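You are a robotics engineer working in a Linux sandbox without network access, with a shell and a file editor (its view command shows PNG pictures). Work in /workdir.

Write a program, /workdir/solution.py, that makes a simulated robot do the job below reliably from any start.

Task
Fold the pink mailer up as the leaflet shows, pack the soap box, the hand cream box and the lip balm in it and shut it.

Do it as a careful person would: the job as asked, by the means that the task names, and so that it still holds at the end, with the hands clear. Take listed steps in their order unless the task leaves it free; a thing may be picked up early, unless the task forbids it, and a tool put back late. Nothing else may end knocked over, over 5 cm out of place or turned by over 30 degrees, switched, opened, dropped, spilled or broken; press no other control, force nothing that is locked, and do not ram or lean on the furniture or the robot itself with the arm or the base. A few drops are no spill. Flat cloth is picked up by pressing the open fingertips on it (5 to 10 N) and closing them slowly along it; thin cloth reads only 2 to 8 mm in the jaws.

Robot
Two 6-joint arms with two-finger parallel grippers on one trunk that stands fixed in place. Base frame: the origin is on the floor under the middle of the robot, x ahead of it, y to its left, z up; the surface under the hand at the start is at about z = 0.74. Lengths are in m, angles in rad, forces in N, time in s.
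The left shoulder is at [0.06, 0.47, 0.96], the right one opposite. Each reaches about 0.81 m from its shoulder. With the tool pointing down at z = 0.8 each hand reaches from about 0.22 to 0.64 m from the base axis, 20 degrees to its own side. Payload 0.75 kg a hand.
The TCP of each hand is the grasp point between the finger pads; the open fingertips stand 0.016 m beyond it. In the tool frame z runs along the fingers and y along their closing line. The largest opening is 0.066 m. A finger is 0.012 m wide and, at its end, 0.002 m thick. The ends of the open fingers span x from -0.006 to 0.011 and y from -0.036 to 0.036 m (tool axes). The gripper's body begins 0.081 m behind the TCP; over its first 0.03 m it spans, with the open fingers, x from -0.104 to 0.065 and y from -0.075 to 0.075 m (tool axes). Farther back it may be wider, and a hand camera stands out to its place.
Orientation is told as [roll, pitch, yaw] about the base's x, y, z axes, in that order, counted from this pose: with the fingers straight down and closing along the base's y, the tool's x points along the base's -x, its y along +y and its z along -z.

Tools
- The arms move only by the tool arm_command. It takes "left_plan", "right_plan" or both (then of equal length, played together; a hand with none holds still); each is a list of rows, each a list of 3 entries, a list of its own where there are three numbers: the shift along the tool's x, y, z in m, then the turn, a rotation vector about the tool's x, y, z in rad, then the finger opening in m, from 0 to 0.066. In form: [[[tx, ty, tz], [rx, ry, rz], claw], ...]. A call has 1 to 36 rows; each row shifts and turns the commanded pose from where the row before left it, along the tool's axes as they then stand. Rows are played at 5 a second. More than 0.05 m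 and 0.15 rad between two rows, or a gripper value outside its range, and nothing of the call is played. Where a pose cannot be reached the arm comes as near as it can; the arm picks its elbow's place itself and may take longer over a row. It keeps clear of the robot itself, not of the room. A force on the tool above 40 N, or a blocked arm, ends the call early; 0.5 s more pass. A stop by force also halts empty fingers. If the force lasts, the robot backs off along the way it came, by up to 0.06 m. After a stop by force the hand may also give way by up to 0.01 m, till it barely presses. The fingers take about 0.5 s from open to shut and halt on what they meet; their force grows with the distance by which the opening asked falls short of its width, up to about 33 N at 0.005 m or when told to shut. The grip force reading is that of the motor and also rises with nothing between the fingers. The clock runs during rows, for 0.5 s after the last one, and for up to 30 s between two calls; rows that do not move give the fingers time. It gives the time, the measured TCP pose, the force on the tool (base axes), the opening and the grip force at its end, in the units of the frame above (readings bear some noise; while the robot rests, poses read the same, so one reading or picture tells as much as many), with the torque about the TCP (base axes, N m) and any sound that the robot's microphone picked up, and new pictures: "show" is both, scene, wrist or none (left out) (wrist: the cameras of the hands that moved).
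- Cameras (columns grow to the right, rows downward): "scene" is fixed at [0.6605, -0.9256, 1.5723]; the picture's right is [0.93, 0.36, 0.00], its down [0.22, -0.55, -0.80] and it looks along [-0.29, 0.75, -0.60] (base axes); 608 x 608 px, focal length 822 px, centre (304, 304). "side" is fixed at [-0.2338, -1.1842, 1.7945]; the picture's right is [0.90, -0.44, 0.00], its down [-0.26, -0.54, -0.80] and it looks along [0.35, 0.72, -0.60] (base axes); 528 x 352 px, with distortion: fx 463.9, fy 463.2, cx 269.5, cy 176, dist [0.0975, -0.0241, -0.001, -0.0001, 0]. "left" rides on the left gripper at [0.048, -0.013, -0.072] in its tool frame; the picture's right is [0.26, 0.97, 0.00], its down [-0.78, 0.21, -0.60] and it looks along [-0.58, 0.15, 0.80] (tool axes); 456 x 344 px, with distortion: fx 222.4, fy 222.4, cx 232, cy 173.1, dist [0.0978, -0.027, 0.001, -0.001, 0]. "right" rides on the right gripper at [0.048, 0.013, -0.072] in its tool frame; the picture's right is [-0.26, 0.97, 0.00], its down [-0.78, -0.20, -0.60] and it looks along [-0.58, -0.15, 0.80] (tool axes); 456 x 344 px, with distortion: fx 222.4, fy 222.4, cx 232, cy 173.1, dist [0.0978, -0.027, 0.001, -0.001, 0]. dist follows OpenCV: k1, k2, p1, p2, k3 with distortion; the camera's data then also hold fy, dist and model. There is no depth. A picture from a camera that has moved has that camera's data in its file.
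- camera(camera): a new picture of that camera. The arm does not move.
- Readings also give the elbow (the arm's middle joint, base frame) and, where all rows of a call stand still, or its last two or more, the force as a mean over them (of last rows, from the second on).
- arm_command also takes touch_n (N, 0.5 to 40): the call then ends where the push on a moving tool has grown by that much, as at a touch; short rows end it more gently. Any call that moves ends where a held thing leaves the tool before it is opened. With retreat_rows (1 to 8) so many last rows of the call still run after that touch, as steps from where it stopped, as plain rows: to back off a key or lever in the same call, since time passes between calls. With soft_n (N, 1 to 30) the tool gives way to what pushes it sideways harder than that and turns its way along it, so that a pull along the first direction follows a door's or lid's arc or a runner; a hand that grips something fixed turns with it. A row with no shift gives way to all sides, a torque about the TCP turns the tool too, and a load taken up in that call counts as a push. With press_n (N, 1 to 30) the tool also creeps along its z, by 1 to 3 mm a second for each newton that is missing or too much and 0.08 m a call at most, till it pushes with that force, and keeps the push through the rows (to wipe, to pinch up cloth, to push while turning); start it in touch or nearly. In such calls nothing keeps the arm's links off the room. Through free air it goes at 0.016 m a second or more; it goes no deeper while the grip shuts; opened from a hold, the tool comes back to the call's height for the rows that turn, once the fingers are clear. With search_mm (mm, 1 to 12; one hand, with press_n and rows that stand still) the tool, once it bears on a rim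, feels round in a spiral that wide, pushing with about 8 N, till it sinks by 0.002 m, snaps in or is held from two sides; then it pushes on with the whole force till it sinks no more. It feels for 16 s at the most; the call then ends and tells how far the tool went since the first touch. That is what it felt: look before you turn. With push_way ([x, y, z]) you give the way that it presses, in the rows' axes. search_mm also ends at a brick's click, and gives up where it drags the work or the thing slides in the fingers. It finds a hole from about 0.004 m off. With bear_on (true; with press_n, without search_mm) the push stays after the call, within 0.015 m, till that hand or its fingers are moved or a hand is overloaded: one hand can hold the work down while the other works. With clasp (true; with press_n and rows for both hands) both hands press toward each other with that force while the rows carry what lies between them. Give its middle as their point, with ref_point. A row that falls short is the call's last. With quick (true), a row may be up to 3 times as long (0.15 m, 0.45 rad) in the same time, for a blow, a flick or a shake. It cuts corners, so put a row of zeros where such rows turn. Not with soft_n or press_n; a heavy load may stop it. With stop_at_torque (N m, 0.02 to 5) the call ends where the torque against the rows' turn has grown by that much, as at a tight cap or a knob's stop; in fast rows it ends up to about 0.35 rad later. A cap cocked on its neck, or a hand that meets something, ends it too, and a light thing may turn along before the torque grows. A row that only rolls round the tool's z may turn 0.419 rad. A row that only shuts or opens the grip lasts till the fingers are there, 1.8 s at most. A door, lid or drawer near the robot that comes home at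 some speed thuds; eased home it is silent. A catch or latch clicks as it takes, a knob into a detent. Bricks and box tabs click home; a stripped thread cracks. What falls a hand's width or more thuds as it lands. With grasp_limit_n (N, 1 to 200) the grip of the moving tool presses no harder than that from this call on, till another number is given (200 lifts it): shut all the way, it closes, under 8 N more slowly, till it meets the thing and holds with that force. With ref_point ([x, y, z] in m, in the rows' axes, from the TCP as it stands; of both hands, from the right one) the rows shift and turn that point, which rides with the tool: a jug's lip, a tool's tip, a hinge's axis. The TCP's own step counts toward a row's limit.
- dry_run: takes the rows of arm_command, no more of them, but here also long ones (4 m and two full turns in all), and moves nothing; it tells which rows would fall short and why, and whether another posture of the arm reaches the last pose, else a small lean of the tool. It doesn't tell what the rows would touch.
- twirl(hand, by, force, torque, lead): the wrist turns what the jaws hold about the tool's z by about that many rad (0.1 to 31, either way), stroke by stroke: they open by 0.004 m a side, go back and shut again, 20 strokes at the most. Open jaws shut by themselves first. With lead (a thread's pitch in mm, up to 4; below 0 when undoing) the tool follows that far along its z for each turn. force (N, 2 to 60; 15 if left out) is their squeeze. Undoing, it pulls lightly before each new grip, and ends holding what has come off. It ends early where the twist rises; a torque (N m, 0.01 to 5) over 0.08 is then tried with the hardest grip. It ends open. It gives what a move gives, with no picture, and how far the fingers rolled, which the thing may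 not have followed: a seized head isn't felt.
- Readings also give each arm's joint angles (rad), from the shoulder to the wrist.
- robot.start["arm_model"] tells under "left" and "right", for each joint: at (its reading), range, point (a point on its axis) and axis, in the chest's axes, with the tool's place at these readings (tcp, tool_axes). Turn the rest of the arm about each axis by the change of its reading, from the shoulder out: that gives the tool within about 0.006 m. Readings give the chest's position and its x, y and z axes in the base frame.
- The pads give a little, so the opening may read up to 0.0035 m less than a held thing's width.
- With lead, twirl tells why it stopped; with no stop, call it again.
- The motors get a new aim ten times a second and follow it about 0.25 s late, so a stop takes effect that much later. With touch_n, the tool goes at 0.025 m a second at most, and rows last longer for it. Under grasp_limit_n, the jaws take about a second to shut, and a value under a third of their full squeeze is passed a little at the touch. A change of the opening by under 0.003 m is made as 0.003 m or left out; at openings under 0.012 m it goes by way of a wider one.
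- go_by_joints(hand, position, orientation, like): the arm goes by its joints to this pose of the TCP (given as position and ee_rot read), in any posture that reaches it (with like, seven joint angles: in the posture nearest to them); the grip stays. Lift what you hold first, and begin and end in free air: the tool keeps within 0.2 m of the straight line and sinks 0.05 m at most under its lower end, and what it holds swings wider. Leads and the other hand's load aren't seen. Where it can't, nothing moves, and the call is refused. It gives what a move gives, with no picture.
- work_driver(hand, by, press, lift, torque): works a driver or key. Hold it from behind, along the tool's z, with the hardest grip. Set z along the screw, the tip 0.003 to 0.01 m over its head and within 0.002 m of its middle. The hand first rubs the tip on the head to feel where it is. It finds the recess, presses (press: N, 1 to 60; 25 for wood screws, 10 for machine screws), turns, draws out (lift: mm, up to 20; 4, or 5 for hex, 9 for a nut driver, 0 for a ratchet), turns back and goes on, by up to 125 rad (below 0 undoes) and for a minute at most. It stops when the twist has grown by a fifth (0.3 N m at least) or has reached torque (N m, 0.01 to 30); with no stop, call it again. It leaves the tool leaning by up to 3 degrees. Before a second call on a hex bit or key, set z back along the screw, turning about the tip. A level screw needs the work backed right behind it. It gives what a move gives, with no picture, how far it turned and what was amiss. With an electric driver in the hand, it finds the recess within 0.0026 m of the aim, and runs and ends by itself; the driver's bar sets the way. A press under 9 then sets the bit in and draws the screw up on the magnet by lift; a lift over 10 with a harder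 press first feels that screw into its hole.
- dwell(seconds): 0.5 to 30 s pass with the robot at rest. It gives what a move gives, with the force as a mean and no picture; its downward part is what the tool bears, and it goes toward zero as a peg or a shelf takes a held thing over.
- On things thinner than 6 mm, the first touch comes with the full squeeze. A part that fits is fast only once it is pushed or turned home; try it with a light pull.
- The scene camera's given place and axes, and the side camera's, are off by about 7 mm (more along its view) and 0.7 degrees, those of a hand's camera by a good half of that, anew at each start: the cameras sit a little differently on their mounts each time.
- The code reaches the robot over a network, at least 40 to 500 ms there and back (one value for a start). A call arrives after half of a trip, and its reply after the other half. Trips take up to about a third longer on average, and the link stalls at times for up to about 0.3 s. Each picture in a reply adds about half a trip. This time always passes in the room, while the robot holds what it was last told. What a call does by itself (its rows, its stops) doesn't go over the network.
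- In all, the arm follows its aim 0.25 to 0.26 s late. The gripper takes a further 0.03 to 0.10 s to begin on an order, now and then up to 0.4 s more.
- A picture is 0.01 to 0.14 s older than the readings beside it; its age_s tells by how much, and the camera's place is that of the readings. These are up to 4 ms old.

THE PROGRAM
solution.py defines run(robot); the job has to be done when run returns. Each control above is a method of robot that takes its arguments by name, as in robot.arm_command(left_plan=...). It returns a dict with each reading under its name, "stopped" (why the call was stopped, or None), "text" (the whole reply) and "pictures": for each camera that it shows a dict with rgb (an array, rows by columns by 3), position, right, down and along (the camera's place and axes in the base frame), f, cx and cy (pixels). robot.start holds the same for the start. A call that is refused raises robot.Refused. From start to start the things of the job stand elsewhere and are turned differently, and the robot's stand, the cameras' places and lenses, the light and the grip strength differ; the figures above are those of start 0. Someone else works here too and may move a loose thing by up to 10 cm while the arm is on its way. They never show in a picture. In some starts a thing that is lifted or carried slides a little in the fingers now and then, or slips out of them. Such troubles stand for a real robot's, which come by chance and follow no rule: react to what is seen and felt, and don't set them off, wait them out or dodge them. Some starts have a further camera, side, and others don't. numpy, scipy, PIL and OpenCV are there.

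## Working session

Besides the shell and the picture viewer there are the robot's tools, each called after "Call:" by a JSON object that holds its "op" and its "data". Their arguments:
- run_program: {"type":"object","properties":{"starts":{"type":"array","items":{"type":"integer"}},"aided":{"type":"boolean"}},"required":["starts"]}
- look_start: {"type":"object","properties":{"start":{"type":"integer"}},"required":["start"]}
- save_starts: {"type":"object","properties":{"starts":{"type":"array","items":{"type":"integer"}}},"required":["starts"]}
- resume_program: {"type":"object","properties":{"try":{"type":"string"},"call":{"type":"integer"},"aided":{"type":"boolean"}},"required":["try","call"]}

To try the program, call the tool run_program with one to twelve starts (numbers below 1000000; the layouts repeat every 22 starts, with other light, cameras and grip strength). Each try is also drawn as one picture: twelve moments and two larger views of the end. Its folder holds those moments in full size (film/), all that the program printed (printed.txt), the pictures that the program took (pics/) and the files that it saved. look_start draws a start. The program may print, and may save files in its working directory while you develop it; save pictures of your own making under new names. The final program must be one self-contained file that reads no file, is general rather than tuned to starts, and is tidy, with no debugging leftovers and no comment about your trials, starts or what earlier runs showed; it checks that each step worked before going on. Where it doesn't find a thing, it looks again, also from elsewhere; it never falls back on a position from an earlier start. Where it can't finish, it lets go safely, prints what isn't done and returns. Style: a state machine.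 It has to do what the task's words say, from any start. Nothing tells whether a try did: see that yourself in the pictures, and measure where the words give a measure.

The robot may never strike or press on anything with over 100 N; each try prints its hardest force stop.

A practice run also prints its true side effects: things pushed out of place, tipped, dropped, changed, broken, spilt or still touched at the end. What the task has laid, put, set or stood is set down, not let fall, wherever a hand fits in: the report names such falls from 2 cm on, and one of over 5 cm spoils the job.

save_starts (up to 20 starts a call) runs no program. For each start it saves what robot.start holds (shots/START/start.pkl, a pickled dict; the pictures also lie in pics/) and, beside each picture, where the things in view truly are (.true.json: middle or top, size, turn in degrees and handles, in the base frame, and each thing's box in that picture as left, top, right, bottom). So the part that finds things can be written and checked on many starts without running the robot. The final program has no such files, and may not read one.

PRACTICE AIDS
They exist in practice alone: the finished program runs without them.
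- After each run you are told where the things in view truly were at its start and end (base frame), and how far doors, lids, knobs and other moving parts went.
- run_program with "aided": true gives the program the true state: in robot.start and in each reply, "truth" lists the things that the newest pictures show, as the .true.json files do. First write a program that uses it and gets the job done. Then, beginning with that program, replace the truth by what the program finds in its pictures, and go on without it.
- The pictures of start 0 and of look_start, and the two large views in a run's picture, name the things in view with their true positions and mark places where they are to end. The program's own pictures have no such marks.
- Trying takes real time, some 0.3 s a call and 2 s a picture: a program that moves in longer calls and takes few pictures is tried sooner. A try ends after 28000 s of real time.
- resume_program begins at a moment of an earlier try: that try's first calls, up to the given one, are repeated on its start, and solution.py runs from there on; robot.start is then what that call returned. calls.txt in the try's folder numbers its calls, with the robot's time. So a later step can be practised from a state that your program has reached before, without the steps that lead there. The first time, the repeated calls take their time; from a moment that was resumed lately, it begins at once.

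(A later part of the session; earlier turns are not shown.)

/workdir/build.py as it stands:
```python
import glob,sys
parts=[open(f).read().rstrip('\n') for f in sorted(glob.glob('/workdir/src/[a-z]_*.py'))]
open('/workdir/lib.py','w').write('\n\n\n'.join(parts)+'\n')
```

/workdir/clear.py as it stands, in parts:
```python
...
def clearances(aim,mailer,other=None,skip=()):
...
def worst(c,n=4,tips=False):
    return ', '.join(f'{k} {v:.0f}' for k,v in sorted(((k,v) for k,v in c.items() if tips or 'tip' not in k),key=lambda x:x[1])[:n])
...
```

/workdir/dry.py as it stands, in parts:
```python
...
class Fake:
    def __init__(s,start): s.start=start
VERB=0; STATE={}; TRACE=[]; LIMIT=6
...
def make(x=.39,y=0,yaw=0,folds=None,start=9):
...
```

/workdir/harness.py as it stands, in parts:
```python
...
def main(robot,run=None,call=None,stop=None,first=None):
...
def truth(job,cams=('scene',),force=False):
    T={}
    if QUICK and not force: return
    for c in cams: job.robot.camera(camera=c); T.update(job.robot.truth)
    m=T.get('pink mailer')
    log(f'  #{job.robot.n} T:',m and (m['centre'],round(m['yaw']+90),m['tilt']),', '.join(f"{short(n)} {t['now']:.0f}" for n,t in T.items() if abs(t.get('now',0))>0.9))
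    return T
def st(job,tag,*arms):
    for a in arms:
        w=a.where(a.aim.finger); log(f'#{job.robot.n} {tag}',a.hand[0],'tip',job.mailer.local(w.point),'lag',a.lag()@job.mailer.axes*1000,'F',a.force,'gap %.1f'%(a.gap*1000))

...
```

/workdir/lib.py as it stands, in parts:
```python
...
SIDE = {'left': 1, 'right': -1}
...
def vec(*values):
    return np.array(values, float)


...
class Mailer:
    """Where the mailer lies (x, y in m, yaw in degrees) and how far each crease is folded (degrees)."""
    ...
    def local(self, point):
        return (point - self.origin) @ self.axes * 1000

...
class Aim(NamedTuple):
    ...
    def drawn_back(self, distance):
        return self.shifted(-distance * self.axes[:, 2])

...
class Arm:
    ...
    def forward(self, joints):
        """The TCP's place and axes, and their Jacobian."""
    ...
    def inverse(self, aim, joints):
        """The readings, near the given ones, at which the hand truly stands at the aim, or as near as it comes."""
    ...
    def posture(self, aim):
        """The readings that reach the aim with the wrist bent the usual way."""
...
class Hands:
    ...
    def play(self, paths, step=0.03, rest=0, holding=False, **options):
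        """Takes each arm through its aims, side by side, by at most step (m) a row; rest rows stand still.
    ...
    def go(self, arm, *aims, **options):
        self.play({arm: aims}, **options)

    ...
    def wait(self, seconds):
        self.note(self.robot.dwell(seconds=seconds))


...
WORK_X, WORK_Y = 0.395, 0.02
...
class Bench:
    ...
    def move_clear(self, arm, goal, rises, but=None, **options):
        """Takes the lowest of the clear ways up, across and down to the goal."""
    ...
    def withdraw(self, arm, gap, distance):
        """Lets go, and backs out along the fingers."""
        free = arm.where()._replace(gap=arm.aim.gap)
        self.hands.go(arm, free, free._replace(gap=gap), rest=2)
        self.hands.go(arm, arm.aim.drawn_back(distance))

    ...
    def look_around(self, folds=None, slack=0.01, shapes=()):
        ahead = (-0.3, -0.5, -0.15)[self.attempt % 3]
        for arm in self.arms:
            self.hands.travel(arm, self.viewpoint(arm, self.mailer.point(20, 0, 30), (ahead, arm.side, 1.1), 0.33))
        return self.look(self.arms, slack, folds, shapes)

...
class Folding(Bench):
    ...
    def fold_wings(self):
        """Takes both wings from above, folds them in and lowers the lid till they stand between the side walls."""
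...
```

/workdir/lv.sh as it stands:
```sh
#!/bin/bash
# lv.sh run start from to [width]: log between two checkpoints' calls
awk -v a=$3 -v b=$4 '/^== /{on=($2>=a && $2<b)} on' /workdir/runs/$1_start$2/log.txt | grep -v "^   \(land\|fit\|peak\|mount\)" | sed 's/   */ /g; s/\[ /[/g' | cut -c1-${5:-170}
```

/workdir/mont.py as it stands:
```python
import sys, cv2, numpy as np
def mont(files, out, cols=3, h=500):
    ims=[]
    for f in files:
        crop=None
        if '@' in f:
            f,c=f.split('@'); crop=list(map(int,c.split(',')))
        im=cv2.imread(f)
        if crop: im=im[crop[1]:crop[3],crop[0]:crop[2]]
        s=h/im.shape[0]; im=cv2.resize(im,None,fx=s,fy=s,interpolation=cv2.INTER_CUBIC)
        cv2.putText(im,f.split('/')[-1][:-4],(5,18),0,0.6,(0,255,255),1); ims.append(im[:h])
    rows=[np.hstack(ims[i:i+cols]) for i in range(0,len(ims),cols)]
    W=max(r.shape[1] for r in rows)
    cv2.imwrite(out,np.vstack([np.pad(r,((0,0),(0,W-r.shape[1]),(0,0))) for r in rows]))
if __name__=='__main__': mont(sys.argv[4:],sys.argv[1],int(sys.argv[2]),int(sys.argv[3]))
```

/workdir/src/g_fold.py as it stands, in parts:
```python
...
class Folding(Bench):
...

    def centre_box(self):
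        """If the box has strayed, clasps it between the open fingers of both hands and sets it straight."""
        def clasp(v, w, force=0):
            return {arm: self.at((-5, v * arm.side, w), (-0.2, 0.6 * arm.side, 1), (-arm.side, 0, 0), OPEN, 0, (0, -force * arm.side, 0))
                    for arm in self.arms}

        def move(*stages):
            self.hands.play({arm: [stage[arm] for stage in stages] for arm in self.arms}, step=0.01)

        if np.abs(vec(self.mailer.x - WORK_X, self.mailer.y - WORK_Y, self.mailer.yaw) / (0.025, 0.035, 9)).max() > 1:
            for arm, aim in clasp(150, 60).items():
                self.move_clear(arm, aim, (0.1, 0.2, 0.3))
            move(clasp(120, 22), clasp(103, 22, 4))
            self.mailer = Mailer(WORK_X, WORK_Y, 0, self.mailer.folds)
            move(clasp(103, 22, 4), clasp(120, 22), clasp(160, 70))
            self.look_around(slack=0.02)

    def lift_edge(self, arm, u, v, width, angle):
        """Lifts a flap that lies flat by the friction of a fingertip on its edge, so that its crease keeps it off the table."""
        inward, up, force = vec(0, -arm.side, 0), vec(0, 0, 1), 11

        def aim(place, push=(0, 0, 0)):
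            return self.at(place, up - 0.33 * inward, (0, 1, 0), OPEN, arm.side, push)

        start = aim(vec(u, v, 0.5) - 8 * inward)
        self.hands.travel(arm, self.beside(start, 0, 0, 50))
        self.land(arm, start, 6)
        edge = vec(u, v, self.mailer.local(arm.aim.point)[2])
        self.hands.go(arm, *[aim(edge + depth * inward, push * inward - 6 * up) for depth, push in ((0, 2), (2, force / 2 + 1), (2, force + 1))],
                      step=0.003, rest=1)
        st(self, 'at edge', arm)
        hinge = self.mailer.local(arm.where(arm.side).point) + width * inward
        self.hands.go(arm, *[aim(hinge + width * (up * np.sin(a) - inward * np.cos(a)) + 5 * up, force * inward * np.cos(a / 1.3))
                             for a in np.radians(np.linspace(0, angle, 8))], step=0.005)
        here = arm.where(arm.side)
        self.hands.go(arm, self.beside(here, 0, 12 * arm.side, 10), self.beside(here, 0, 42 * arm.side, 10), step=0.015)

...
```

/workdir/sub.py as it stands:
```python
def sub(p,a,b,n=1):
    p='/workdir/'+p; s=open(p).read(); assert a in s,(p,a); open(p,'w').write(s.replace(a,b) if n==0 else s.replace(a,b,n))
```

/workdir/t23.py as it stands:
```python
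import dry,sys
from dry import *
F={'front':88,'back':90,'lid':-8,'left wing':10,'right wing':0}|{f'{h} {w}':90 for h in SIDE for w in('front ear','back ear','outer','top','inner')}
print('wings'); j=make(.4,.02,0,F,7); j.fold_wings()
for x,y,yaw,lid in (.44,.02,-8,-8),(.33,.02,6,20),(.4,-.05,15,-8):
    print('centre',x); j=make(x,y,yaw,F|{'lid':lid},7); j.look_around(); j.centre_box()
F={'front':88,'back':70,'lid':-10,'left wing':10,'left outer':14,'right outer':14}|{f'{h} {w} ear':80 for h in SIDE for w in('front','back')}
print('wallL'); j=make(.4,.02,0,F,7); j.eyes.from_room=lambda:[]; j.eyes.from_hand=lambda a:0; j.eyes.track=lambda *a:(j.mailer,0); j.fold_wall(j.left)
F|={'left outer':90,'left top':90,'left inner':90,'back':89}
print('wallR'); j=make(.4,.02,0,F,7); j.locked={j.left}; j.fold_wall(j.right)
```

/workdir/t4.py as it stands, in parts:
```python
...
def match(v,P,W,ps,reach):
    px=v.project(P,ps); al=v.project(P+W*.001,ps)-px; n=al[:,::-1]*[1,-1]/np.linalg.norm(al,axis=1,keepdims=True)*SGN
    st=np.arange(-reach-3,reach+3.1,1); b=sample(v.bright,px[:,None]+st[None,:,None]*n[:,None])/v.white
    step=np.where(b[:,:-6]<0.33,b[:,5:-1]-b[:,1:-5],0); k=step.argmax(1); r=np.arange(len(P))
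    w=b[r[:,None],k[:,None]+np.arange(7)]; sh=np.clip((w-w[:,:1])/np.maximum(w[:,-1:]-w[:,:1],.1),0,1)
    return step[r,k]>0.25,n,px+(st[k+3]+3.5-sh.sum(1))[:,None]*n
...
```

```bash
cd /workdir && cat > e1.py <<'E'
from sub import sub
g='src/g_fold.py'
s=open(g).read()
a=s.index('    def centre_box(self):'); b=s.index('    def lift_edge(')
s=s[:a]+'''    def centre_box(self):
        """If the open box has strayed, takes it by a side wall and sets it straight."""
        arm, strayed = self.left, vec(self.mailer.x - WORK_X, self.mailer.y - WORK_Y, self.mailer.yaw) / (0.022, 0.035, 9)
        aim = partial(self.at, (-15, 95, 40), (-0.25, 0, 1), (0, -1, 0))
        if np.abs(strayed).max() > 1 and self.mailer.folds['lid'] < 10:
            self.move_clear(arm, aim(0.034).drawn_back(0.06), (0.1, 0.2, 0.3))
            self.hands.go(arm, aim(0.034), step=0.015)
            self.hands.go(arm, aim(0), grasp_limit_n=15)
            self.mailer = Mailer(WORK_X, WORK_Y, 0, self.mailer.folds)
            self.hands.go(arm, aim(0), step=0.008)
            self.withdraw(arm, 0.03, 0.08)
            self.look_around(slack=0.02)

'''+s[b:]
open(g,'w').write(s)
sub('dry.py',"s.start=start","s.start=start; s.all={}")
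E
python e1.py && python build.py && sed -i 's/(.33,.02,6,20)/(.33,.02,6,-8)/; /^print(.wings/d' t23.py && python t23.py | awk '{k=$1 $2; if(!(k in s)){s[k]=1; print}; if(NF<3) delete s}' | sed 's/f[+-]tip|[A-Za-z. ]* -[012],\?//g' | cut -c1-190; cat t9.py
```

```text
centre 0.44
centre_box:1131 l  [  47.   37.   88.  -13.   44. -133.]    f+|L.front ear -1, f-|L.front ear -1, f+|L.inner -1
centre_box:1133 l  [  53.   33.   97.  -17.   43. -115.]  f+|L.front ear -1, f-|L.front ear -1,   f+|L.inner -1
withdraw:1008 l  [  53.   33.   97.  -17.   43. -115.]    f+|L.front ear -1, f-|L.front ear -1, f+|L.inner -1
centre 0.33
centre_box:1131 l  [ 62.  28. 106. -20.  42. -97.]   f+|L.front ear -1,  f-|L.front ear -1, f+|L.inner -1
centre_box:1133 l  [  53.   33.   97.  -17.   43. -115.]  f+|L.front ear -1, f-|L.front ear -1,   f+|L.inner -1
withdraw:1008 l  [  53.   33.   97.  -17.   43. -115.]    f+|L.front ear -1, f-|L.front ear -1, f+|L.inner -1
centre 0.4
centre_box:1131 l  [ 61.  43.  76. -16.  58. -96.]    f+|L.front ear -1, f-|L.front ear -1, f+|L.inner -1
centre_box:1133 l  [  53.   33.   97.  -17.   43. -115.]  f+|L.front ear -1, f-|L.front ear -1,   f+|L.inner -1
withdraw:1008 l  [  53.   33.   97.  -17.   43. -115.]    f+|L.front ear -1, f-|L.front ear -1, f+|L.inner -1
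wallL
hold:993 r  [  56.   48.   75.  -13.   46. -116.]   
raise_flap:1373 l  [ 56.  31. 101. -59.  37. -79.]   f+|L.inner -1, f-|L.inner 4
leave_base:1327 r  [  54.   29.   92.  -12.   48. -120.]    rail|hand 9
pinch:1000 r  [ 50.  41.  79. -14.  49.  55.]   f-|R.back ear -1, f+|R.back ear 2
right_back_wall:1395 r  [ 58.  38.  95. -52.  37.  94.]    f+|R.back ear -1, f-|R.back ear -1
right_back_wall:1400 r  [ 56.  38.  92. -43.  37.  85.]   f-|R.back ear -1, f+|R.back ear 1
lock_wall:1413 l  [ 57.  37.  99. -62.  37. -74.]    f+|L.inner -1, f-|L.top -1, f-|L.back ear -1
lock_wall:1416 l  [ 57.  40.  98. -66.  36. -69.]   f+|L.inner -1, f-|L.back ear -1, f-|L.top -1, f-|L.front ear -1
lock_wall:1421 l  [ 56.  39. 101. -68.  35. -68.]   f-|L.outer -1,  f-|L.inner -1, f+|L.inner -1
lock_wall:1424 l  [ 56.  41. 100. -69.  35. -66.]    f-|L.outer -1, f+|L.inner -1, f-|L.inner -1
bear:965 l  [ 56.  41. 100. -69.  35. -66.]   f-|L.outer -1,  rail|L.top -1, f+|L.inner -1
lock_wall:1430 l  [ 56.  41. 100. -69.  35. -66.]   f-|L.outer -1,  rail|L.top -1, f+|L.inner -1
lock_wall:1431 l  [ 56.  39. 101. -68.  35. -68.]  f-|L.outer -1,   f+|L.inner -1, f-|L.inner -1
withdraw:1008 l  [ 56.  39. 101. -68.  35. -68.]   f-|L.outer -1,  f-|L.back ear -1, f+|L.inner -1
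withdraw:1009 l  [ 64.  25. 109. -58.  43. -73.]   f+|L.inner -1, f-|L.outer -0, f-|L.top 1
withdraw:1008 r  [ 54.  38.  88. -30.  40.  71.]  brk|tuck -1,  f-|R.back ear 0, f+|R.back ear 0
wallR
hold:993 l  [  53.   43.   86.  -14.   40. -117.]   
raise_flap:1371 r  [  23.   33.  109.   43.   42. -152.]  wrist|caddy -3, rail|caddy -0, cam|caddy 4
raise_flap:1373 r  [ 59.  36.  92. -54.  41. -83.]   f-|R.inner -1, f+|R.inner 4, wrist|caddy 7, rail|caddy 12
leave_base:1327 l  [  50.   24.  101.  -12.   44. -122.]    rail|hand 9
hold_wall:1408 l  [ 54.  27. 106. -40.  29.  84.]    
lock_wall:1413 r  [ 59.  41.  89. -56.  42. -80.]    f-|R.inner -1, f+|R.top -1, 
lock_wall:1416 r  [ 59.  45.  89. -59.  40. -76.]  f+|R.back ear -1,  f-|R.inner -1, f+|R.top -1, 
lock_wall:1421 r  [ 59.  44.  91. -61.  39. -74.]  f+|R.outer -1,   f+|R.inner -1, f-|R.inner -1
lock_wall:1424 r  [ 59.  45.  91. -62.  38. -73.]    f+|R.outer -1, f-|R.inner -1, f+|R.inner -1
bear:965 r  [ 59.  45.  91. -62.  38. -73.]   f+|R.outer -1,  rail|R.top -1, f-|R.inner -1
lock_wall:1430 r  [ 59.  45.  91. -62.  38. -73.]   f+|R.outer -1,  rail|R.top -1, f-|R.inner -1
lock_wall:1431 r  [ 59.  44.  91. -61.  39. -74.]  f+|R.outer -1,  f+|R.inner -1, f-|R.inner -1, 
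withdraw:1008 r  [ 59.  44.  91. -61.  39. -74.]   f+|R.back ear -1, f+|R.outer -1, f-|R.inner -1, f+|R.inner -1
withdraw:1009 r  [ 66.  30. 100. -54.  46. -77.]   f-|R.inner -1, f+|R.outer -0, f+|R.top 1
withdraw:1008 l  [ 54.  27. 106. -40.  29.  84.]    
import dry,clear,sys,io,contextlib,re
from lay import *
def low():
    P=np.vstack([p for f,h,a,m in dry.TRACE for p in clear.parts(a).values()]); return P[P[:,2]<TABLE+.028]
for s in map(int,sys.argv[1:]):
    m=layout(s)['pink mailer']; j=dry.make(*m['centre'][:2],m['yaw']+90); j.far=rim_points(j.mailer)[:,0].max(); clear.FOOT[0]=j.far+.033
    out=io.StringIO()
    with contextlib.redirect_stdout(out):
        j.lay_straight(); j.lift_wing(); j.note_folds({'left wing':24}); j.look_around(); j.raise_back(); j.note_folds({'back':39,'left wing':10}); j.look_around()
        j.fold_back(); j.note_folds({'back':78}); j.look_around(); j.fold_front(); j.note_folds({'front':88}); j.look_around()
    print('--',s,round(j.far,3)); seen=set()
    for l in out.getvalue().split('\n'):
        bad=re.findall(r'MISS \d+|Q6 \d+|\S+\|(?:hand|platform|table|easel|caddy) -?\d+|(?:rail|cam|brk|wrist)\|[^,]+',l)
        k=(l.split(' ')[0],l.split(' ')[1:2] and l.split(' ')[1],tuple(re.sub(r' -?\d+','',b) for b in bad))
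        if bad and k not in seen: seen.add(k); print('  ',*k[:2],bad)
P=low()
for x in np.arange(.24,.66,.04):
    q=P[abs(P[:,0]-x)<.02]
    if len(q): print('x %.2f y %.2f %.2f'%(x,q[:,1].min(),q[:,1].max()),end='; ')
```

```bash
cd /workdir && python -c "
from sub import sub
sub('src/g_fold.py','((-6, 10, 30), (-12, 26, 62), (-18, 60, 90))','((-4, 15, 25), (-8, 32, 55), (-14, 64, 90))')" && python build.py && (python t9.py 0 1 2 3 4 5 6 7 8 9 10 > v/o1.txt & python t9.py 11 12 13 14 15 16 17 18 19 20 21 > v/o2.txt; wait); cat v/o1.txt v/o2.txt | tr '\n' ' ' | sed 's/--/\n/g; s/   */ /g' | cut -c1-420
```

```text
 0 0.601 hold:993 r ['Q6 19'] let_go:996 r ['Q6 19'] prop_front:1244 r ['rail|platform 6'] 
 1 0.612 hold:993 r ['Q6 20'] let_go:996 r ['Q6 20'] prop_front:1244 r ['rail|platform 6'] 
 2 0.561 hold:993 r ['Q6 17'] let_go:996 r ['Q6 17'] prop_front:1244 r ['rail|platform 6'] 
 3 0.632 prop_front:1244 r ['rail|platform 6'] 
 4 0.614 hold:993 r ['Q6 20'] let_go:996 r ['Q6 20'] prop_front:1244 r ['rail|platform 6'] 
 5 0.592 hold:993 r ['Q6 17'] let_go:996 r ['Q6 17'] prop_front:1244 r ['rail|platform 6'] 
 6 0.599 hold:993 r ['Q6 18'] let_go:996 r ['Q6 18'] prop_front:1244 r ['rail|platform 6'] 
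 7 0.596 hold:993 r ['Q6 18'] let_go:996 r ['Q6 18'] prop_front:1244 r ['rail|platform 6'] 
 8 0.571 hold:993 r ['Q6 16'] let_go:996 r ['Q6 16'] prop_front:1244 r ['rail|platform 6'] 
 9 0.626 hold:993 r ['Q6 19'] let_go:996 r ['Q6 19'] prop_front:1244 r ['rail|platform 6'] 
 10 0.656 prop_front:1244 r ['rail|platform 6'] x 0.24 y 0.08 0.12; x 0.28 y -0.14 0.12; x 0.32 y -0.15 0.15; x 0.36 y -0.16 0.20; x 0.40 y -0.16 0.27; x 0.44 y -0.17 0.20; x 0.48 y -0.19 0.21; x 0.52 y -0.19 0.21; x 0.56 y 0.13 0.21; 
 11 0.583 hold:993 r ['Q6 17'] let_go:996 r ['Q6 17'] prop_front:1244 r ['rail|platform 6'] 
 12 0.633 prop_front:1244 r ['rail|platform 6'] 
 13 0.661 prop_front:1244 r ['rail|platform 6'] 
 14 0.617 prop_front:1244 r ['rail|platform 6'] 
 15 0.624 prop_front:1244 r ['rail|platform 6'] 
 16 0.635 prop_front:1244 r ['rail|platform 6'] 
 17 0.569 hold:993 r ['Q6 16'] let_go:996 r ['Q6 16'] prop_front:1244 r ['rail|platform 6'] 
 18 0.534 prop_front:1244 r ['rail|platform -0'] prop_front:1246 r ['rail|platform 9'] 
 19 0.638 prop_front:1244 r ['rail|platform 6'] 
 20 0.577 hold:992 r ['rail|caddy 14'] hold:993 r ['Q6 16'] let_go:996 r ['Q6 16'] prop_front:1244 r ['rail|platform 6'] 
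 21 0.597 hold:993 r ['Q6 18'] let_go:996 r ['Q6 18'] prop_front:1244 r ['rail|platform 6'] x 0.24 y -0.15 0.12; x 0.28 y -0.23 0.12; x 0.32 y -0.25 0.16; x 0.36 y -0.25 0.27; x 0.40 y -0.20 0.27; x 0.44 y -0.14 0.21; x 0.48 y -0.11 0.21; x 0.52 y -0.09 0.21; x 0.56 y 0.13 0.21; 
```

```bash
cd /workdir && python -c "
from sub import sub
sub('src/f_bench.py','WORK_X, WORK_Y = 0.395, 0.02','WORK_X, WORK_Y = 0.402, 0.02')" && cat > build.py <<'E'
"""python build.py -> lib.py (dev) and final.py (self-contained)"""
import glob,re,ast
files=sorted(glob.glob('/workdir/src/[a-z]_*.py'))
join=lambda fs:'\n\n\n'.join(open(f).read().rstrip('\n') for f in fs)+'\n'
open('/workdir/lib.py','w').write(join(files))
text='\n'.join(l for l in join(files[:-1]).split('\n') if not re.match(r'\s*(st|truth|save|log|seen|seen_items|wlog)\(',l))
ast.parse(text); open('/workdir/final.py','w').write(text)
E
python build.py && wc -l final.py && cat solution.py
```

```text
1812 final.py
import sys; sys.path.insert(0,'/workdir')
from harness import *
def run(robot):
    main(robot,'070_start7',438,stop=lambda j: j.tries[j.state]>=2)
```

Call:
{"op": "resume_program", "data": {"try": "070_start7", "call": 438, "aided": true}}

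```text
start 7: the program ran to its end; ended at 1383 s after 277 calls; force stops 1, the hardest at 40 N; side effects: none; picture: runs/075_start7/film.png
truly, at the start (base frame, m): pink mailer middle [0.304, 0.03, 0.741], turned -102.0 degrees; soap box middle [0.313, -0.315, 0.748], turned 43.0 degrees; pink mailer inside top [0.308, 0.029, 0.743], turned -102.0 degrees; hand cream box middle [0.394, -0.226, 0.748], turned 86.0 degrees; lip balm middle [0.484, 0.231, 0.748], turned -93.0 degrees; pink mailer right back ear middle [0.363, -0.106, 0.741], turned to 0.0 degrees (shut 90.0, open 0.0); pink mailer front wall middle [0.219, 0.049, 0.741], turned to 0.0 degrees (shut 90.0, open 0.0); pink mailer right wall top middle [0.269, -0.131, 0.741], turned to 0.0 degrees (shut 90.0, open 0.0); pink mailer right outer wall middle [0.276, -0.097, 0.741], turned to -0.0 degrees (shut 90.0, open 0.0); pink mailer right inner wall middle [0.261, -0.165, 0.741], turned to 0.0 degrees (shut 90.0, open 0.0); pink mailer left outer wall middle [0.332, 0.157, 0.741], turned to -0.0 degrees (shut 90.0, open 0.0); pink mailer left front ear middle [0.246, 0.165, 0.741], turned to -0.0 degrees (shut 90.0, open 0.0); pink mailer back wall middle [0.391, 0.011, 0.741], turned to -0.0 degrees (shut 90.0, open 0.0); pink mailer left wall top middle [0.34, 0.191, 0.741], turned to 0.0 degrees (shut 90.0, open 0.0); pink mailer right lid wing middle [0.451, -0.116, 0.741], turned to 0.0 degrees (shut 90.0, open 0.0); pink mailer left back ear middle [0.415, 0.128, 0.741], turned to 0.0 degrees (shut 90.0, open 0.0)
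truly, at the end (base frame, m): pink mailer middle [0.31, -0.026, 0.741], turned -114.0 degrees; soap box middle [0.295, -0.078, 0.751], turned 149.0 degrees; pink mailer inside top [0.314, -0.028, 0.743], turned -114.0 degrees; hand cream box middle [0.3, -0.035, 0.751], turned -28.0 degrees; lip balm middle [0.36, 0.019, 0.751], turned 75.0 degrees; pink mailer right lid wing middle [0.279, -0.109, 0.838], turned to 86.3 degrees (shut 90.0, open 0.0); pink mailer right wall top middle [0.271, -0.113, 0.805], turned to 80.2 degrees (shut 90.0, open 0.0); pink mailer right inner wall middle [0.273, -0.11, 0.775], turned to 99.0 degrees (shut 90.0, open 0.0); pink mailer right outer wall middle [0.27, -0.116, 0.773], turned to 89.6 degrees (shut 90.0, open 0.0); pink mailer right front ear middle [0.242, -0.1, 0.772], turned to 89.5 degrees (shut 90.0, open 0.0); pink mailer lid middle [0.333, -0.037, 0.851], turned to 31.5 degrees (shut 90.0, open 0.0); pink mailer back wall middle [0.361, -0.049, 0.773], turned to 91.2 degrees (shut 90.0, open 0.0); pink mailer front wall middle [0.258, -0.003, 0.773], turned to 89.5 degrees (shut 90.0, open 0.0); pink mailer tuck flap middle [0.294, -0.019, 0.921], turned to -3.1 degrees (shut 90.0, open 0.0); pink mailer left lid wing middle [0.352, 0.052, 0.838], turned to 86.0 degrees (shut 90.0, open 0.0); pink mailer left wall top middle [0.349, 0.061, 0.805], turned to 89.0 degrees (shut 90.0, open 0.0)
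truly, parts that move: pink mailer right back ear turns from 90 (shut) to 0 (open) degrees: 0 at the start, 0 to 90 on the way, 89.5 at the end; pink mailer front wall turns from 90 (shut) to 0 (open) degrees: 0 at the start, 0 to 89.5 on the way, 89.5 at the end; pink mailer right wall top turns from 90 (shut) to 0 (open) degrees: 0 at the start, 0 to 91.9 on the way, 80.2 at the end; pink mailer right outer wall turns from 90 (shut) to 0 (open) degrees: -0 at the start, -0 to 90.4 on the way, 89.6 at the end; pink mailer right inner wall turns from 90 (shut) to 0 (open) degrees: 0 at the start, 0 to 107.8 on the way, 99 at the end; pink mailer left outer wall turns from 90 (shut) to 0 (open) degrees: -0 at the start, -0 to 90.4 on the way, 89.5 at the end; pink mailer left front ear turns from 90 (shut) to 0 (open) degrees: -0 at the start, -0 to 89.7 on the way, 89.5 at the end; pink mailer back wall turns from 90 (shut) to 0 (open) degrees: -0 at the start, -0 to 92 on the way, 91.2 at the end
pack the lip balm: the lip balm is not where it was
fold the lid's wings in: stopped in row 30 (right hand): the force on the tool passed its limit at 40 N (the readings are from after the stop); the commanded pose is now the measured one
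fold the lid's wings in: a hand cannot get there
fold the lid's wings in: a hand cannot get there
```

```bash
cd /workdir; python sm.py 075 full; ./lv.sh 075 7 438 900 150 | grep -v "SEEN\|in box\|items" ; ./lv.sh 075 7 438 900 60 | grep SEEN | cut -d' ' -f2,4-6 | tr '\n' ';'
```

```text
075_start7 wallL@438 wallL@473#1 wallR@492 wallR@517#1 soap@535 cream@576 balm@607['MISHAP the lip balm is not where it was'] balm@620#1 wings@663['STOP stopped in row 30 (right hand): the force o', 'MISHAP stopped in row 30 (right hand): the force'] wings@687#1['MISHAP a hand cannot get there', 'MISHAP a hand cannot get there'] wings@714#2 | HALT
== 438 lock the left wall (0) t=848
452 raised [87.7 65.6 25.8 88.3 72.5] roll 91.4 gap 48.5 grip 0.4 F [-1.5 0.9 5.6] tip [34.2 59.3 76.7]
#457 pinched r tip [35. -95.1 46.8] lag [-1. -2.2 -0.2] F [-3.1 -1. 0.3] gap 1.8
 back 92.51291823808896 92.0 [17.8 -95.2 36.7] [3.1 2. 6.3]
 back 88.47759811526605 88.1 [20.4 -96. 39.3] [-1.2 -1.3 0.8]
470 rolled [90.4 91.7 52. nan 88. ] roll 143.7 gap 29.6 grip 1.6 F [-0.6 2.6 3. ] tip [37.2 91.7 42.9]
473 low [90.3 99.2 57.8 nan 88. ] roll 157.0 gap 29.5 grip 1.3 F [-0.6 2.1 3.1] tip [38.9 90.6 23.1]
== 473 lock the left wall (1) t=904
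477 shut [89.8 73.8 106.4 nan nan] roll 180.2 gap 8.5 grip 32.8 F [0.4 -1.1 -0.8] tip [41.1 88.4 24.9]
 #478 ! heard: click, click
482 pressed 0 [89.8 81.3 99.1 nan 87.9] roll 180.4 gap 9.5 grip 6.0 F [-2.4 6. 28.8] tip [40. 87.9 12.8]
== 492 lock the right wall (0) t=928
506 raised [84.5 79.6 21.1 88.5 nan] roll 100.7 gap 47.6 grip 0.1 F [-2.6 -1.4 2.7] tip [32.3 -65.1 70.7]
514 rolled [90.1 81.6 67.9 nan 87.9] roll 149.5 gap 28.9 grip 0.7 F [-1.3 -4. 2.2] tip [36.3 -94.7 39.5]
517 low [89.2 91.9 67.3 nan 87.9] roll 159.2 gap 29.0 grip 1.6 F [-1.7 -4.5 4.4] tip [41.2 -94.5 21.4]
== 517 lock the right wall (1) t=977
520 shut [89.9 72.3 107.8 nan 87.7] roll 180.1 gap 8.2 grip 32.2 F [2.1 3.9 -2.4] tip [41.2 -88.9 21.6]
 #521 ! heard: click, click
525 pressed 0 [90.4 80.4 99.9 nan 89.1] roll 180.3 gap 9.1 grip 6.3 F [-0.2 -5.1 28.4] tip [39.6 -88.9 13.3]
== 535 pack the soap box (0) t=1000
#552 gripped soap box r tip [-94.8 -342.7 3.4] lag [2.2 1.3 1.1] F [-1.2 -0.1 0.5] gap 43.7
#568 set down r tip [7.4 -39.9 4.9] lag [-0.1 2.8 2. ] F [-3.2 -3.1 4.4] gap 43.8
== 576 pack the hand cream box (0) t=1063
#585 gripped hand cream box r tip [116.3 -260.9 2.7] lag [1.7 -0.3 1.8] F [-1.5 -1. 0.9] gap 27.3
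#599 set down r tip [0.6 -3.8 6.5] lag [1.5 -2.5 -0.9] F [0. 1.9 5.1] gap 27.2
== 607 pack the lip balm (0) t=1122
MISHAP the lip balm is not where it was
== 620 pack the lip balm (1) t=1155
#645 gripped lip balm l tip [134.2 356.9 4.2] lag [-2.7 0.5 0.3] F [-1.9 -0.5 0.7] gap 41.3
#655 set down l tip [-0.9 42.8 8.1] lag [0.5 1.2 -1.9] F [-2. 1.7 6. ] gap 41.5
== 663 fold the lid's wings in (0) t=1228
#668 pinched l tip [71.7 113.4 131.5] lag [-0.2 -0.3 1.4] F [-0.7 1.4 7.2] gap 2.0
#668 pinched r tip [76.3 -113.7 132.8] lag [-0.8 0.2 -0.9] F [-0.5 -2.1 1.6] gap 2.0
#669 wings l tip [-17.2 81.2 80.1] lag [3.8 5.3 1.8] F [1.1 -4.4 3.1] gap 3.5
#669 wings r tip [-16.4 -81.1 81.8] lag [3. -5.3 0.1] F [-2.2 2.3 5.1] gap 3.8
 #672 T: ([0.407, 0.024, 0.741], -1, 0) L.lid wing 89, R.lid wing 90, L.top 90, R.top 80, L.inner 89, L.outer 90, R.inner 99, R.outer 90, L.back ear 9
 #677 STOP stopped in row 30 (right hand): the force on the tool passed its limit at 40 N (the readin [2.4, -2.6, -0.3] [-4.2, -1.7, -1.2]
MISHAP stopped in row 30 (right hand): the force on the tool passed its limit at 40 N (the readings are from after the stop); the commanded pose is no
== 687 fold the lid's wings in (1) t=1303
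#694 pinched l tip [11.6 95.3 121.7] lag [2.4 6. 0.2] F [-0.9 -2. 1.9] gap 2.0
#694 pinched r tip [8.1 -91.4 120.8] lag [2.2 0.6 -0.2] F [3.2 4.2 0.3] gap 3.2
#696 wings l tip [-19.2 79.9 76.3] lag [5.6 6.5 5.3] F [-0.8 -6.9 0.6] gap 3.9
#696 wings r tip [-10.3 -81.2 80.6] lag [-3. -5.4 1.4] F [0.9 4.1 1.6] gap 3.5
 #699 T: ([0.335, -0.03, 0.742], -12, 1) R.lid wing 90, L.lid wing 88, L.top 89, R.top 80, L.inner 90, L.outer 90, R.inner 99, R.outer 90, R.back ear 
 #702 ! right hand out of reach, approached as far as the arm can: row 1 (row 1: the arm would meet the robot's body; short by 0.007 m and 0.0 rad)
MISHAP a hand cannot get there
 #704 ! left hand out of reach, approached as far as the arm can: row 2 (row 2: the arm would meet the robot's body; short by 0.029 m and 0.0 rad)
 #707 ! right hand out of reach, approached as far as the arm can: row 1 (row 1: the arm would meet the robot's body; short by 0.032 m and 0.017 rad)
 #708 ! right hand out of reach, approached as far as the arm can: row 1 (row 1: the arm would meet the robot's body; short by 0.027 m and 0.0 rad)
 #710 ! right hand out of reach, approached as far as the arm can: row 1 (row 1: the arm would meet the robot's body; short by 0.006 m and 0.07 rad)
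MISHAP a hand cannot get there
 #713 ! right hand out of reach, approached as far as the arm can: row 1 (row 1: the arm would meet the robot's body; short by 0.032 m and 0.017 rad)
 #714 ! right hand out of reach, approached as far as the arm can: row 1 (row 1: the arm would meet the robot's body; short by 0.028 m and 0.0 rad)
== 714 fold the lid's wings in (2) t=1383
HALT
 #715 T: ([0.31, -0.026, 0.741], -24, 0) R.lid wing 86, R.top 80, R.inner 99, R.outer 90, R.front ear 90, lid 32, back 91, front 90, tuck flap -3, L.l
#446 0.407 0.024 3;#462 0.406 0.022 3;#467 0.405 0.022 2;#492 0.430 0.036 -12;#500 0.431 0.038 -12;#535 0.433 0.039 -12;#547 0.403 0.027 0;#558 0.404 0.027 0;#576 0.402 0.022 1;#593 0.402 0.021 1;#607 0.402 0.020 1;#620 0.402 0.020 1;#652 0.403 0.018 1;#663 0.400 0.023 -0;#687 0.327 -0.032 -13;
```

```bash
cd /workdir && sed -n '670,690p' runs/075_start7/calls.txt | tr '\n' ';'; ls runs/075_start7/film; cat > t24.py <<'E'
import dry,sys,clear
from dry import *
F={'front':88,'back':90,'lid':-8,'left wing':10,'right wing':0}|{f'{h} {w}':90 for h in SIDE for w in('front ear','back ear','outer','top','inner')}
j=make(.4,.023,0,F,7); import io,contextlib
with contextlib.redirect_stdout(io.StringIO()): j.fold_wings()
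q=None
for f,h,a,m in dry.TRACE:
    if h=='right' and f in('leave','look_from','withdraw'):
        q=j.right.posture(a) if q is None else j.right.inverse(a,q)
        J=j.right.forward(q)[2]
        print(f,m.local(a.point),np.degrees(q),'sv %.3f'%np.linalg.svd(J)[1][-1],clear.worst(clear.clearances(a,m,[t for t in dry.TRACE if t[0]=='fold_wings' and t[1]=='left'][-1][2]),2,True))
E
python t24.py
```

```text
670 1247.3 s camera;671 1247.8 s camera;672 1248.0 s camera;673 1268.8 s dwell;674 1270.6 s arm_command;675 1271.7 s arm_command;676 1274.1 s arm_command;677 1280.7 s arm_command;678 1282.5 s arm_command;679 1283.8 s arm_command;680 1290.0 s arm_command;681 1294.8 s arm_command;682 1298.8 s arm_command;683 1302.7 s arm_command;684 1303.1 s camera;685 1303.5 s camera;686 1303.8 s camera;687 1304.3 s camera;688 1309.3 s arm_command;689 1317.0 s arm_command;690 1318.5 s arm_command;00_849s.png
01_894s.png
02_902s.png
03_912s.png
04_956s.png
05_980s.png
06_1000s.png
07_1064s.png
08_1155s.png
09_1228s.png
10_1303s.png
11_1383s.png
withdraw [-16. -87.  79.] [  72.   41.  110. -107.   62.  156.] sv 0.167 f-tip|right wing -1, f+tip|right wing -1
withdraw [-16. -87.  79.] [  72.   41.  110. -107.   62.  156.] sv 0.167 f-tip|right wing -1, f+tip|right wing -1
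withdraw [-16. -87.  79.] [  72.   41.  110. -107.   62.  156.] sv 0.167 f+|right wing 1, f-tip|right wing 2
withdraw [-16. -87.  79.] [  72.   41.  110. -107.   62.  156.] sv 0.167 f+|right wing 5, f-tip|right wing 7
withdraw [-40. -91.  86.] [  75.   39.  112. -105.   64.  156.] sv 0.171 f+tip|right wing 8, f-tip|right wing 12
withdraw [-64. -95.  93.] [  78.   37.  115. -102.   65.  156.] sv 0.175 wrist|platform 15, cam|platform 15
leave [ -64. -135.  108.] [  77.   31.  125. -105.   66.  160.] sv 0.175 cam|platform 15, wrist|platform 27
leave [ -64. -175.  123.] [  75.   25.  134. -108.   66.  163.] sv 0.163 cam|platform 15, wrist|platform 38
look_from [ -61. -176.  125.] [ 76.  25. 129. -99.  65. 151.] sv 0.170 cam|platform 18, wrist|platform 42
look_from [ -59. -177.  126.] [ 76.  26. 125. -91.  67. 139.] sv 0.179 cam|platform 21, wrist|platform 45
look_from [ -57. -177.  127.] [ 76.  26. 121. -84.  67. 126.] sv 0.181 cam|platform 23, wrist|platform 49
look_from [ -55. -178.  129.] [ 75.  27. 116. -77.  69. 115.] sv 0.181 cam|platform 28, f+|tuck 44
look_from [ -52. -179.  130.] [ 74.  27. 112. -71.  70. 103.] sv 0.179 rail|tuck 36, f+|tuck 37
look_from [ -50. -180.  132.] [ 73.  28. 108. -65.  72.  92.] sv 0.175 rail|tuck 27, f+|tuck 30
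look_from [ -48. -181.  133.] [ 71.  28. 105. -60.  72.  82.] sv 0.171 rail|tuck 22, f+|tuck 27
look_from [ -45. -181.  134.] [ 70.  28. 101. -55.  74.  71.] sv 0.167 rail|tuck 16, f+|tuck 23
look_from [ -43. -182.  136.] [ 68.  28.  98. -50.  74.  61.] sv 0.163 rail|tuck 14, f+|tuck 22
look_from [ -41. -183.  137.] [ 66.  28.  95. -45.  76.  51.] sv 0.159 rail|tuck 13, f+|tuck 22
look_from [ -39. -184.  138.] [ 64.  28.  93. -40.  75.  42.] sv 0.156 rail|tuck 17, f+|tuck 24
look_from [ -36. -184.  140.] [ 62.  28.  91. -35.  76.  32.] sv 0.153 rail|tuck 21, f+|tuck 27
look_from [ -34. -185.  141.] [ 59.  27.  90. -31.  75.  23.] sv 0.152 rail|tuck 30, f+|tuck 31
look_from [ -32. -186.  143.] [ 57.  26.  89. -26.  75.  13.] sv 0.150 f+|tuck 36, rail|tuck 40
look_from [ -30. -187.  144.] [ 55.  25.  90. -22.  73.   4.] sv 0.151 f+|tuck 43, rail|tuck 53
look_from [ -27. -188.  145.] [ 52.  24.  89. -17.  71.  -6.] sv 0.151 f+|tuck 52, rail|tuck 66
look_from [ -25. -188.  147.] [ 50.  22.  91. -12.  68. -15.] sv 0.153 f+|tuck 62, f+tip|tuck 81
look_from [ -23. -189.  148.] [ 47.  21.  92.  -7.  66. -26.] sv 0.155 f+|tuck 73, f+tip|tuck 85
look_from [ -21. -190.  149.] [ 45.  19.  94.  -2.  63. -36.] sv 0.159 f+|tuck 84, f+tip|tuck 90
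look_from [ -18. -191.  151.] [ 42.  18.  96.   4.  60. -48.] sv 0.161 f+|tuck 94, cam|caddy 95
withdraw [-10. -96.  66.] [ 42.  29. 108.  63.  22. -17.] sv 0.079 f-tip|right top -1, f+tip|right top -1
withdraw [-10. -96.  66.] [ 42.  29. 108.  63.  22. -17.] sv 0.079 f-tip|right top -1, f+tip|right top -1
withdraw [-10. -96.  66.] [ 42.  29. 108.  63.  22. -17.] sv 0.079 f-tip|right top -1, f+tip|right top -1
withdraw [-10. -96.  66.] [ 42.  29. 108.  63.  22. -17.] sv 0.079 f-tip|right top -1, f+tip|right top -1
withdraw [ -16. -119.   98.] [ 40.  22. 112.  58.  25. -13.] sv 0.089 f+tip|right wing 29, f-tip|right wing 30
withdraw [ -23. -143.  129.] [ 38.  15. 115.  52.  28.  -9.] sv 0.103 f+tip|right wing 53, f+tip|lid 54
```

```bash
cd /workdir && cat > solution.py <<'E'
import sys; sys.path.insert(0,'/workdir')
from harness import *
import lib
def first(j):
    H=j.hands; wait=H.wait
    def w(s):
        wait(s); play=H.play
        def p(paths,*a,**k):
            n=len(next(iter(paths.values())))
            for i in range(0,n,3):
                try: play({arm:aims[i:i+3] for arm,aims in paths.items()},*a,**k)
                finally: st(j,'sub',*j.arms); truth(j,('scene','side','right'))
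                if j.robot.n>705: raise Halt
        H.play=p
    H.wait=w
    try: j.fold_wings()
    except lib.Mishap: pass
    raise Halt
def run(robot):
    main(robot,'075_start7',663,first=first)
E
```

```text
(no output)
```

Call:
{"op": "resume_program", "data": {"try": "075_start7", "call": 663, "aided": true}}

```text
start 7: the program ran to its end; ended at 1290 s after 38 calls; force stops 1, the hardest at 40 N; side effects: giveaway left dust is still touched; giveaway flap is still touched; giveaway right dust is still touched; picture: runs/076_start7/film.png
truly, at the start (base frame, m): pink mailer middle [0.304, 0.03, 0.741], turned -102.0 degrees; soap box middle [0.313, -0.315, 0.748], turned 43.0 degrees; pink mailer inside top [0.308, 0.029, 0.743], turned -102.0 degrees; hand cream box middle [0.394, -0.226, 0.748], turned 86.0 degrees; lip balm middle [0.484, 0.231, 0.748], turned -93.0 degrees; pink mailer right back ear middle [0.363, -0.106, 0.741], turned to 0.0 degrees (shut 90.0, open 0.0); pink mailer front wall middle [0.219, 0.049, 0.741], turned to 0.0 degrees (shut 90.0, open 0.0); pink mailer right wall top middle [0.269, -0.131, 0.741], turned to 0.0 degrees (shut 90.0, open 0.0); pink mailer right outer wall middle [0.276, -0.097, 0.741], turned to -0.0 degrees (shut 90.0, open 0.0); pink mailer right inner wall middle [0.261, -0.165, 0.741], turned to 0.0 degrees (shut 90.0, open 0.0); pink mailer left outer wall middle [0.332, 0.157, 0.741], turned to -0.0 degrees (shut 90.0, open 0.0); pink mailer left front ear middle [0.246, 0.165, 0.741], turned to -0.0 degrees (shut 90.0, open 0.0); pink mailer back wall middle [0.391, 0.011, 0.741], turned to -0.0 degrees (shut 90.0, open 0.0); pink mailer left wall top middle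 [0.34, 0.191, 0.741], turned to 0.0 degrees (shut 90.0, open 0.0); pink mailer right lid wing middle [0.451, -0.116, 0.741], turned to 0.0 degrees (shut 90.0, open 0.0); pink mailer left back ear middle [0.415, 0.128, 0.741], turned to 0.0 degrees (shut 90.0, open 0.0)
truly, at the end (base frame, m): pink mailer middle [0.324, -0.045, 0.778], turned -102.0 degrees; pink mailer inside top [0.328, -0.046, 0.778], turned -102.0 degrees; hand cream box middle [0.331, -0.06, 0.788], turned -13.0 degrees; lip balm middle [0.372, 0.014, 0.765], turned 107.0 degrees; pink mailer left lid wing middle [0.366, 0.046, 0.837], turned to 87.8 degrees (shut 90.0, open 0.0); pink mailer left wall top middle [0.366, 0.051, 0.822], turned to 90.0 degrees (shut 90.0, open 0.0); pink mailer right lid wing middle [0.331, -0.124, 0.864], turned to 87.9 degrees (shut 90.0, open 0.0); pink mailer left front ear middle [0.325, 0.057, 0.803], turned to 89.5 degrees (shut 90.0, open 0.0); pink mailer right wall top middle [0.328, -0.133, 0.852], turned to 80.3 degrees (shut 90.0, open 0.0); pink mailer left inner wall middle [0.354, 0.046, 0.794], turned to 90.5 degrees (shut 90.0, open 0.0); pink mailer left outer wall middle [0.355, 0.052, 0.793], turned to 89.5 degrees (shut 90.0, open 0.0); pink mailer lid middle [0.368, -0.041, 0.863], turned to 53.0 degrees (shut 90.0, open 0.0); pink mailer right inner wall middle [0.318, -0.132, 0.823], turned to 100.0 degrees (shut 90.0, open 0.0); pink mailer right outer wall middle [0.316, -0.138, 0.823], turned to 89.7 degrees (shut 90.0, open 0.0); pink mailer right front ear middle [0.287, -0.127, 0.832], turned to 89.5 degrees (shut 90.0, open 0.0); pink mailer tuck flap middle [0.326, -0.021, 0.932], turned to -4.7 degrees (shut 90.0, open 0.0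)
truly, parts that move: pink mailer right back ear turns from 90 (shut) to 0 (open) degrees: 0 at the start, 0 to 90 on the way, 89.5 at the end; pink mailer front wall turns from 90 (shut) to 0 (open) degrees: 0 at the start, 0 to 89.5 on the way, 89.5 at the end; pink mailer right wall top turns from 90 (shut) to 0 (open) degrees: 0 at the start, 0 to 91.9 on the way, 80.3 at the end; pink mailer right outer wall turns from 90 (shut) to 0 (open) degrees: -0 at the start, -0 to 90.4 on the way, 89.7 at the end; pink mailer right inner wall turns from 90 (shut) to 0 (open) degrees: 0 at the start, 0 to 107.8 on the way, 100 at the end; pink mailer left outer wall turns from 90 (shut) to 0 (open) degrees: -0 at the start, -0 to 90.4 on the way, 89.5 at the end; pink mailer left front ear turns from 90 (shut) to 0 (open) degrees: -0 at the start, -0 to 90 on the way, 89.5 at the end; pink mailer back wall turns from 90 (shut) to 0 (open) degrees: -0 at the start, -0 to 91.2 on the way, 91.2 at the end
```

```bash
cd /workdir && cat runs/076_start7/log.txt | sed 's/   */ /g; s/\[ /[/g' | cut -c1-110; P=runs/076_start7/pics; python mont.py v/a.png 4 340 $(ls $P/*_scene.png | sed -n '2,5p' | sed 's/$/@180,130,560,440/') $(ls $P/*_right.png | sed -n '2,5p'); ls $P/*png | tr '\n' ' ' | sed 's/runs.076_start7.pics.//g'
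```

```text
#667 pinched l tip [71.3 113.6 131.5] lag [0.1 -0.5 1.4] F [0.2 1.4 7.6] gap 2.0
#667 pinched r tip [75.2 -113.6 129.8] lag [0.3 0.1 2.1] F [0.9 0.3 -0.2] gap 2.0
#668 wings l tip [-17.7 79.9 79.9] lag [4.2 6.5 1.9] F [-1.8 -3.2 3.3] gap 3.5
#668 wings r tip [-16.9 -81.8 80.6] lag [3.5 -4.6 1.2] F [-0.4 4.1 4.1] gap 4.0
 #671 T: ([0.406, 0.023, 0.741], -1, 0) R.lid wing 90, L.lid wing 90, R.top 80, L.top 90, L.front ear 90, R.fr
#673 sub l tip [-17. 80.2 80.4] lag [3.6 6.2 1.5] F [-0.6 -1.1 2. ] gap 2.0
#673 sub r tip [-17.5 -80.4 81.5] lag [0.5 -1.7 -1.2] F [-1.4 -1. -0.5] gap 20.2
 #676 T: ([0.393, 0.024, 0.742], -10, 0) R.lid wing 88, R.top 80, L.lid wing 94, L.top 90, R.inner 99, R.outer
#677 sub l tip [-23.5 72.9 80.7] lag [10.1 13.1 1.2] F [-3.3 -4.3 1.8] gap 2.0
#677 sub r tip [-62.8 -87.5 94.9] lag [-0.7 -3.6 1.3] F [3.3 5.7 -3.7] gap 20.5
 #680 T: ([0.381, 0.016, 0.742], -14, 0) L.lid wing 94, R.lid wing 88, L.top 90, R.top 80, L.inner 89, L.outer
#681 sub l tip [-53.6 30.9 94.5] lag [39.8 53.1 -12.1] F [-4.5 -25.8 7.1] gap 2.6
#681 sub r tip [-83.2 -133.6 129.2] lag [19.3 -36. -2.9] F [5.1 29.9 -11.4] gap 23.7
 #684 T: ([0.353, -0.037, 0.767], -11, 6) L.lid wing 88, R.lid wing 88, L.top 90, R.top 80, L.inner 90, L.oute
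#685 sub l tip [-48. 36.6 92.6] lag [34.3 47.7 -10.2] F [-2.6 -21.2 4.7] gap 2.9
#685 sub r tip [-69.2 -137.4 136.9] lag [19.9 -37.8 -3.6] F [1.4 21.1 -4.7] gap 37.3
 #688 T: ([0.361, -0.032, 0.766], -9, 7) L.lid wing 88, L.top 90, R.lid wing 88, R.top 80, L.inner 90, L.outer
#689 sub l tip [-46.6 36.8 94.8] lag [32.9 47.5 -12.4] F [-0.3 -22.1 7.7] gap 2.3
#689 sub r tip [-60.3 -132.7 146.1] lag [25.1 -48.3 -5.8] F [0.1 23.1 -2.9] gap 49.7
 #692 T: ([0.344, -0.032, 0.769], -11, 15) L.lid wing 88, L.top 90, R.lid wing 88, R.top 80, L.inner 90, L.out
#693 sub l tip [-56. 21.9 103.1] lag [42.2 61.7 -20.5] F [-3.2 -31.2 9.6] gap 3.2
#693 sub r tip [-53.7 -136.3 144.3] lag [31. -51.2 3.8] F [3.9 35.2 -12.1] gap 63.1
 #696 T: ([0.327, -0.046, 0.776], -9, 22) L.lid wing 88, L.top 90, R.lid wing 88, R.top 80, L.inner 90, L.oute
 #697 STOP stopped in row 3 (right hand): the force on the tool passed its limit at 40 N (the reading [2.3, -1
#697 sub l tip [-54.1 19.8 107.1] lag [0. 0. 0.] F [2.3 -1.5 -0.1] gap 2.5
#697 sub r tip [-59.2 -132.7 146.4] lag [0. 0. 0.] F [-3.1 -1.1 -0.5] gap 66.0
 #700 T: ([0.324, -0.045, 0.778], -12, 22) L.lid wing 88, L.top 90, R.lid wing 88, R.top 80, L.inner 90, L.out
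HALT
 #701 T: ([0.324, -0.045, 0.778], -12, 22) L.lid wing 88, L.top 90, R.lid wing 88, L.front ear 90, R.top 80, L
722_right.png 728_scene.png 729_left.png 730_right.png 733_scene.png 734_side.png 735_right.png 737_scene.png 738_side.png 739_right.png 741_scene.png 742_side.png 743_right.png 745_scene.png 746_side.png 747_right.png 749_scene.png 750_side.png 751_right.png 753_scene.png 754_side.png 755_right.png 757_scene.png 758_side.png 759_right.png 760_scene.png 
```

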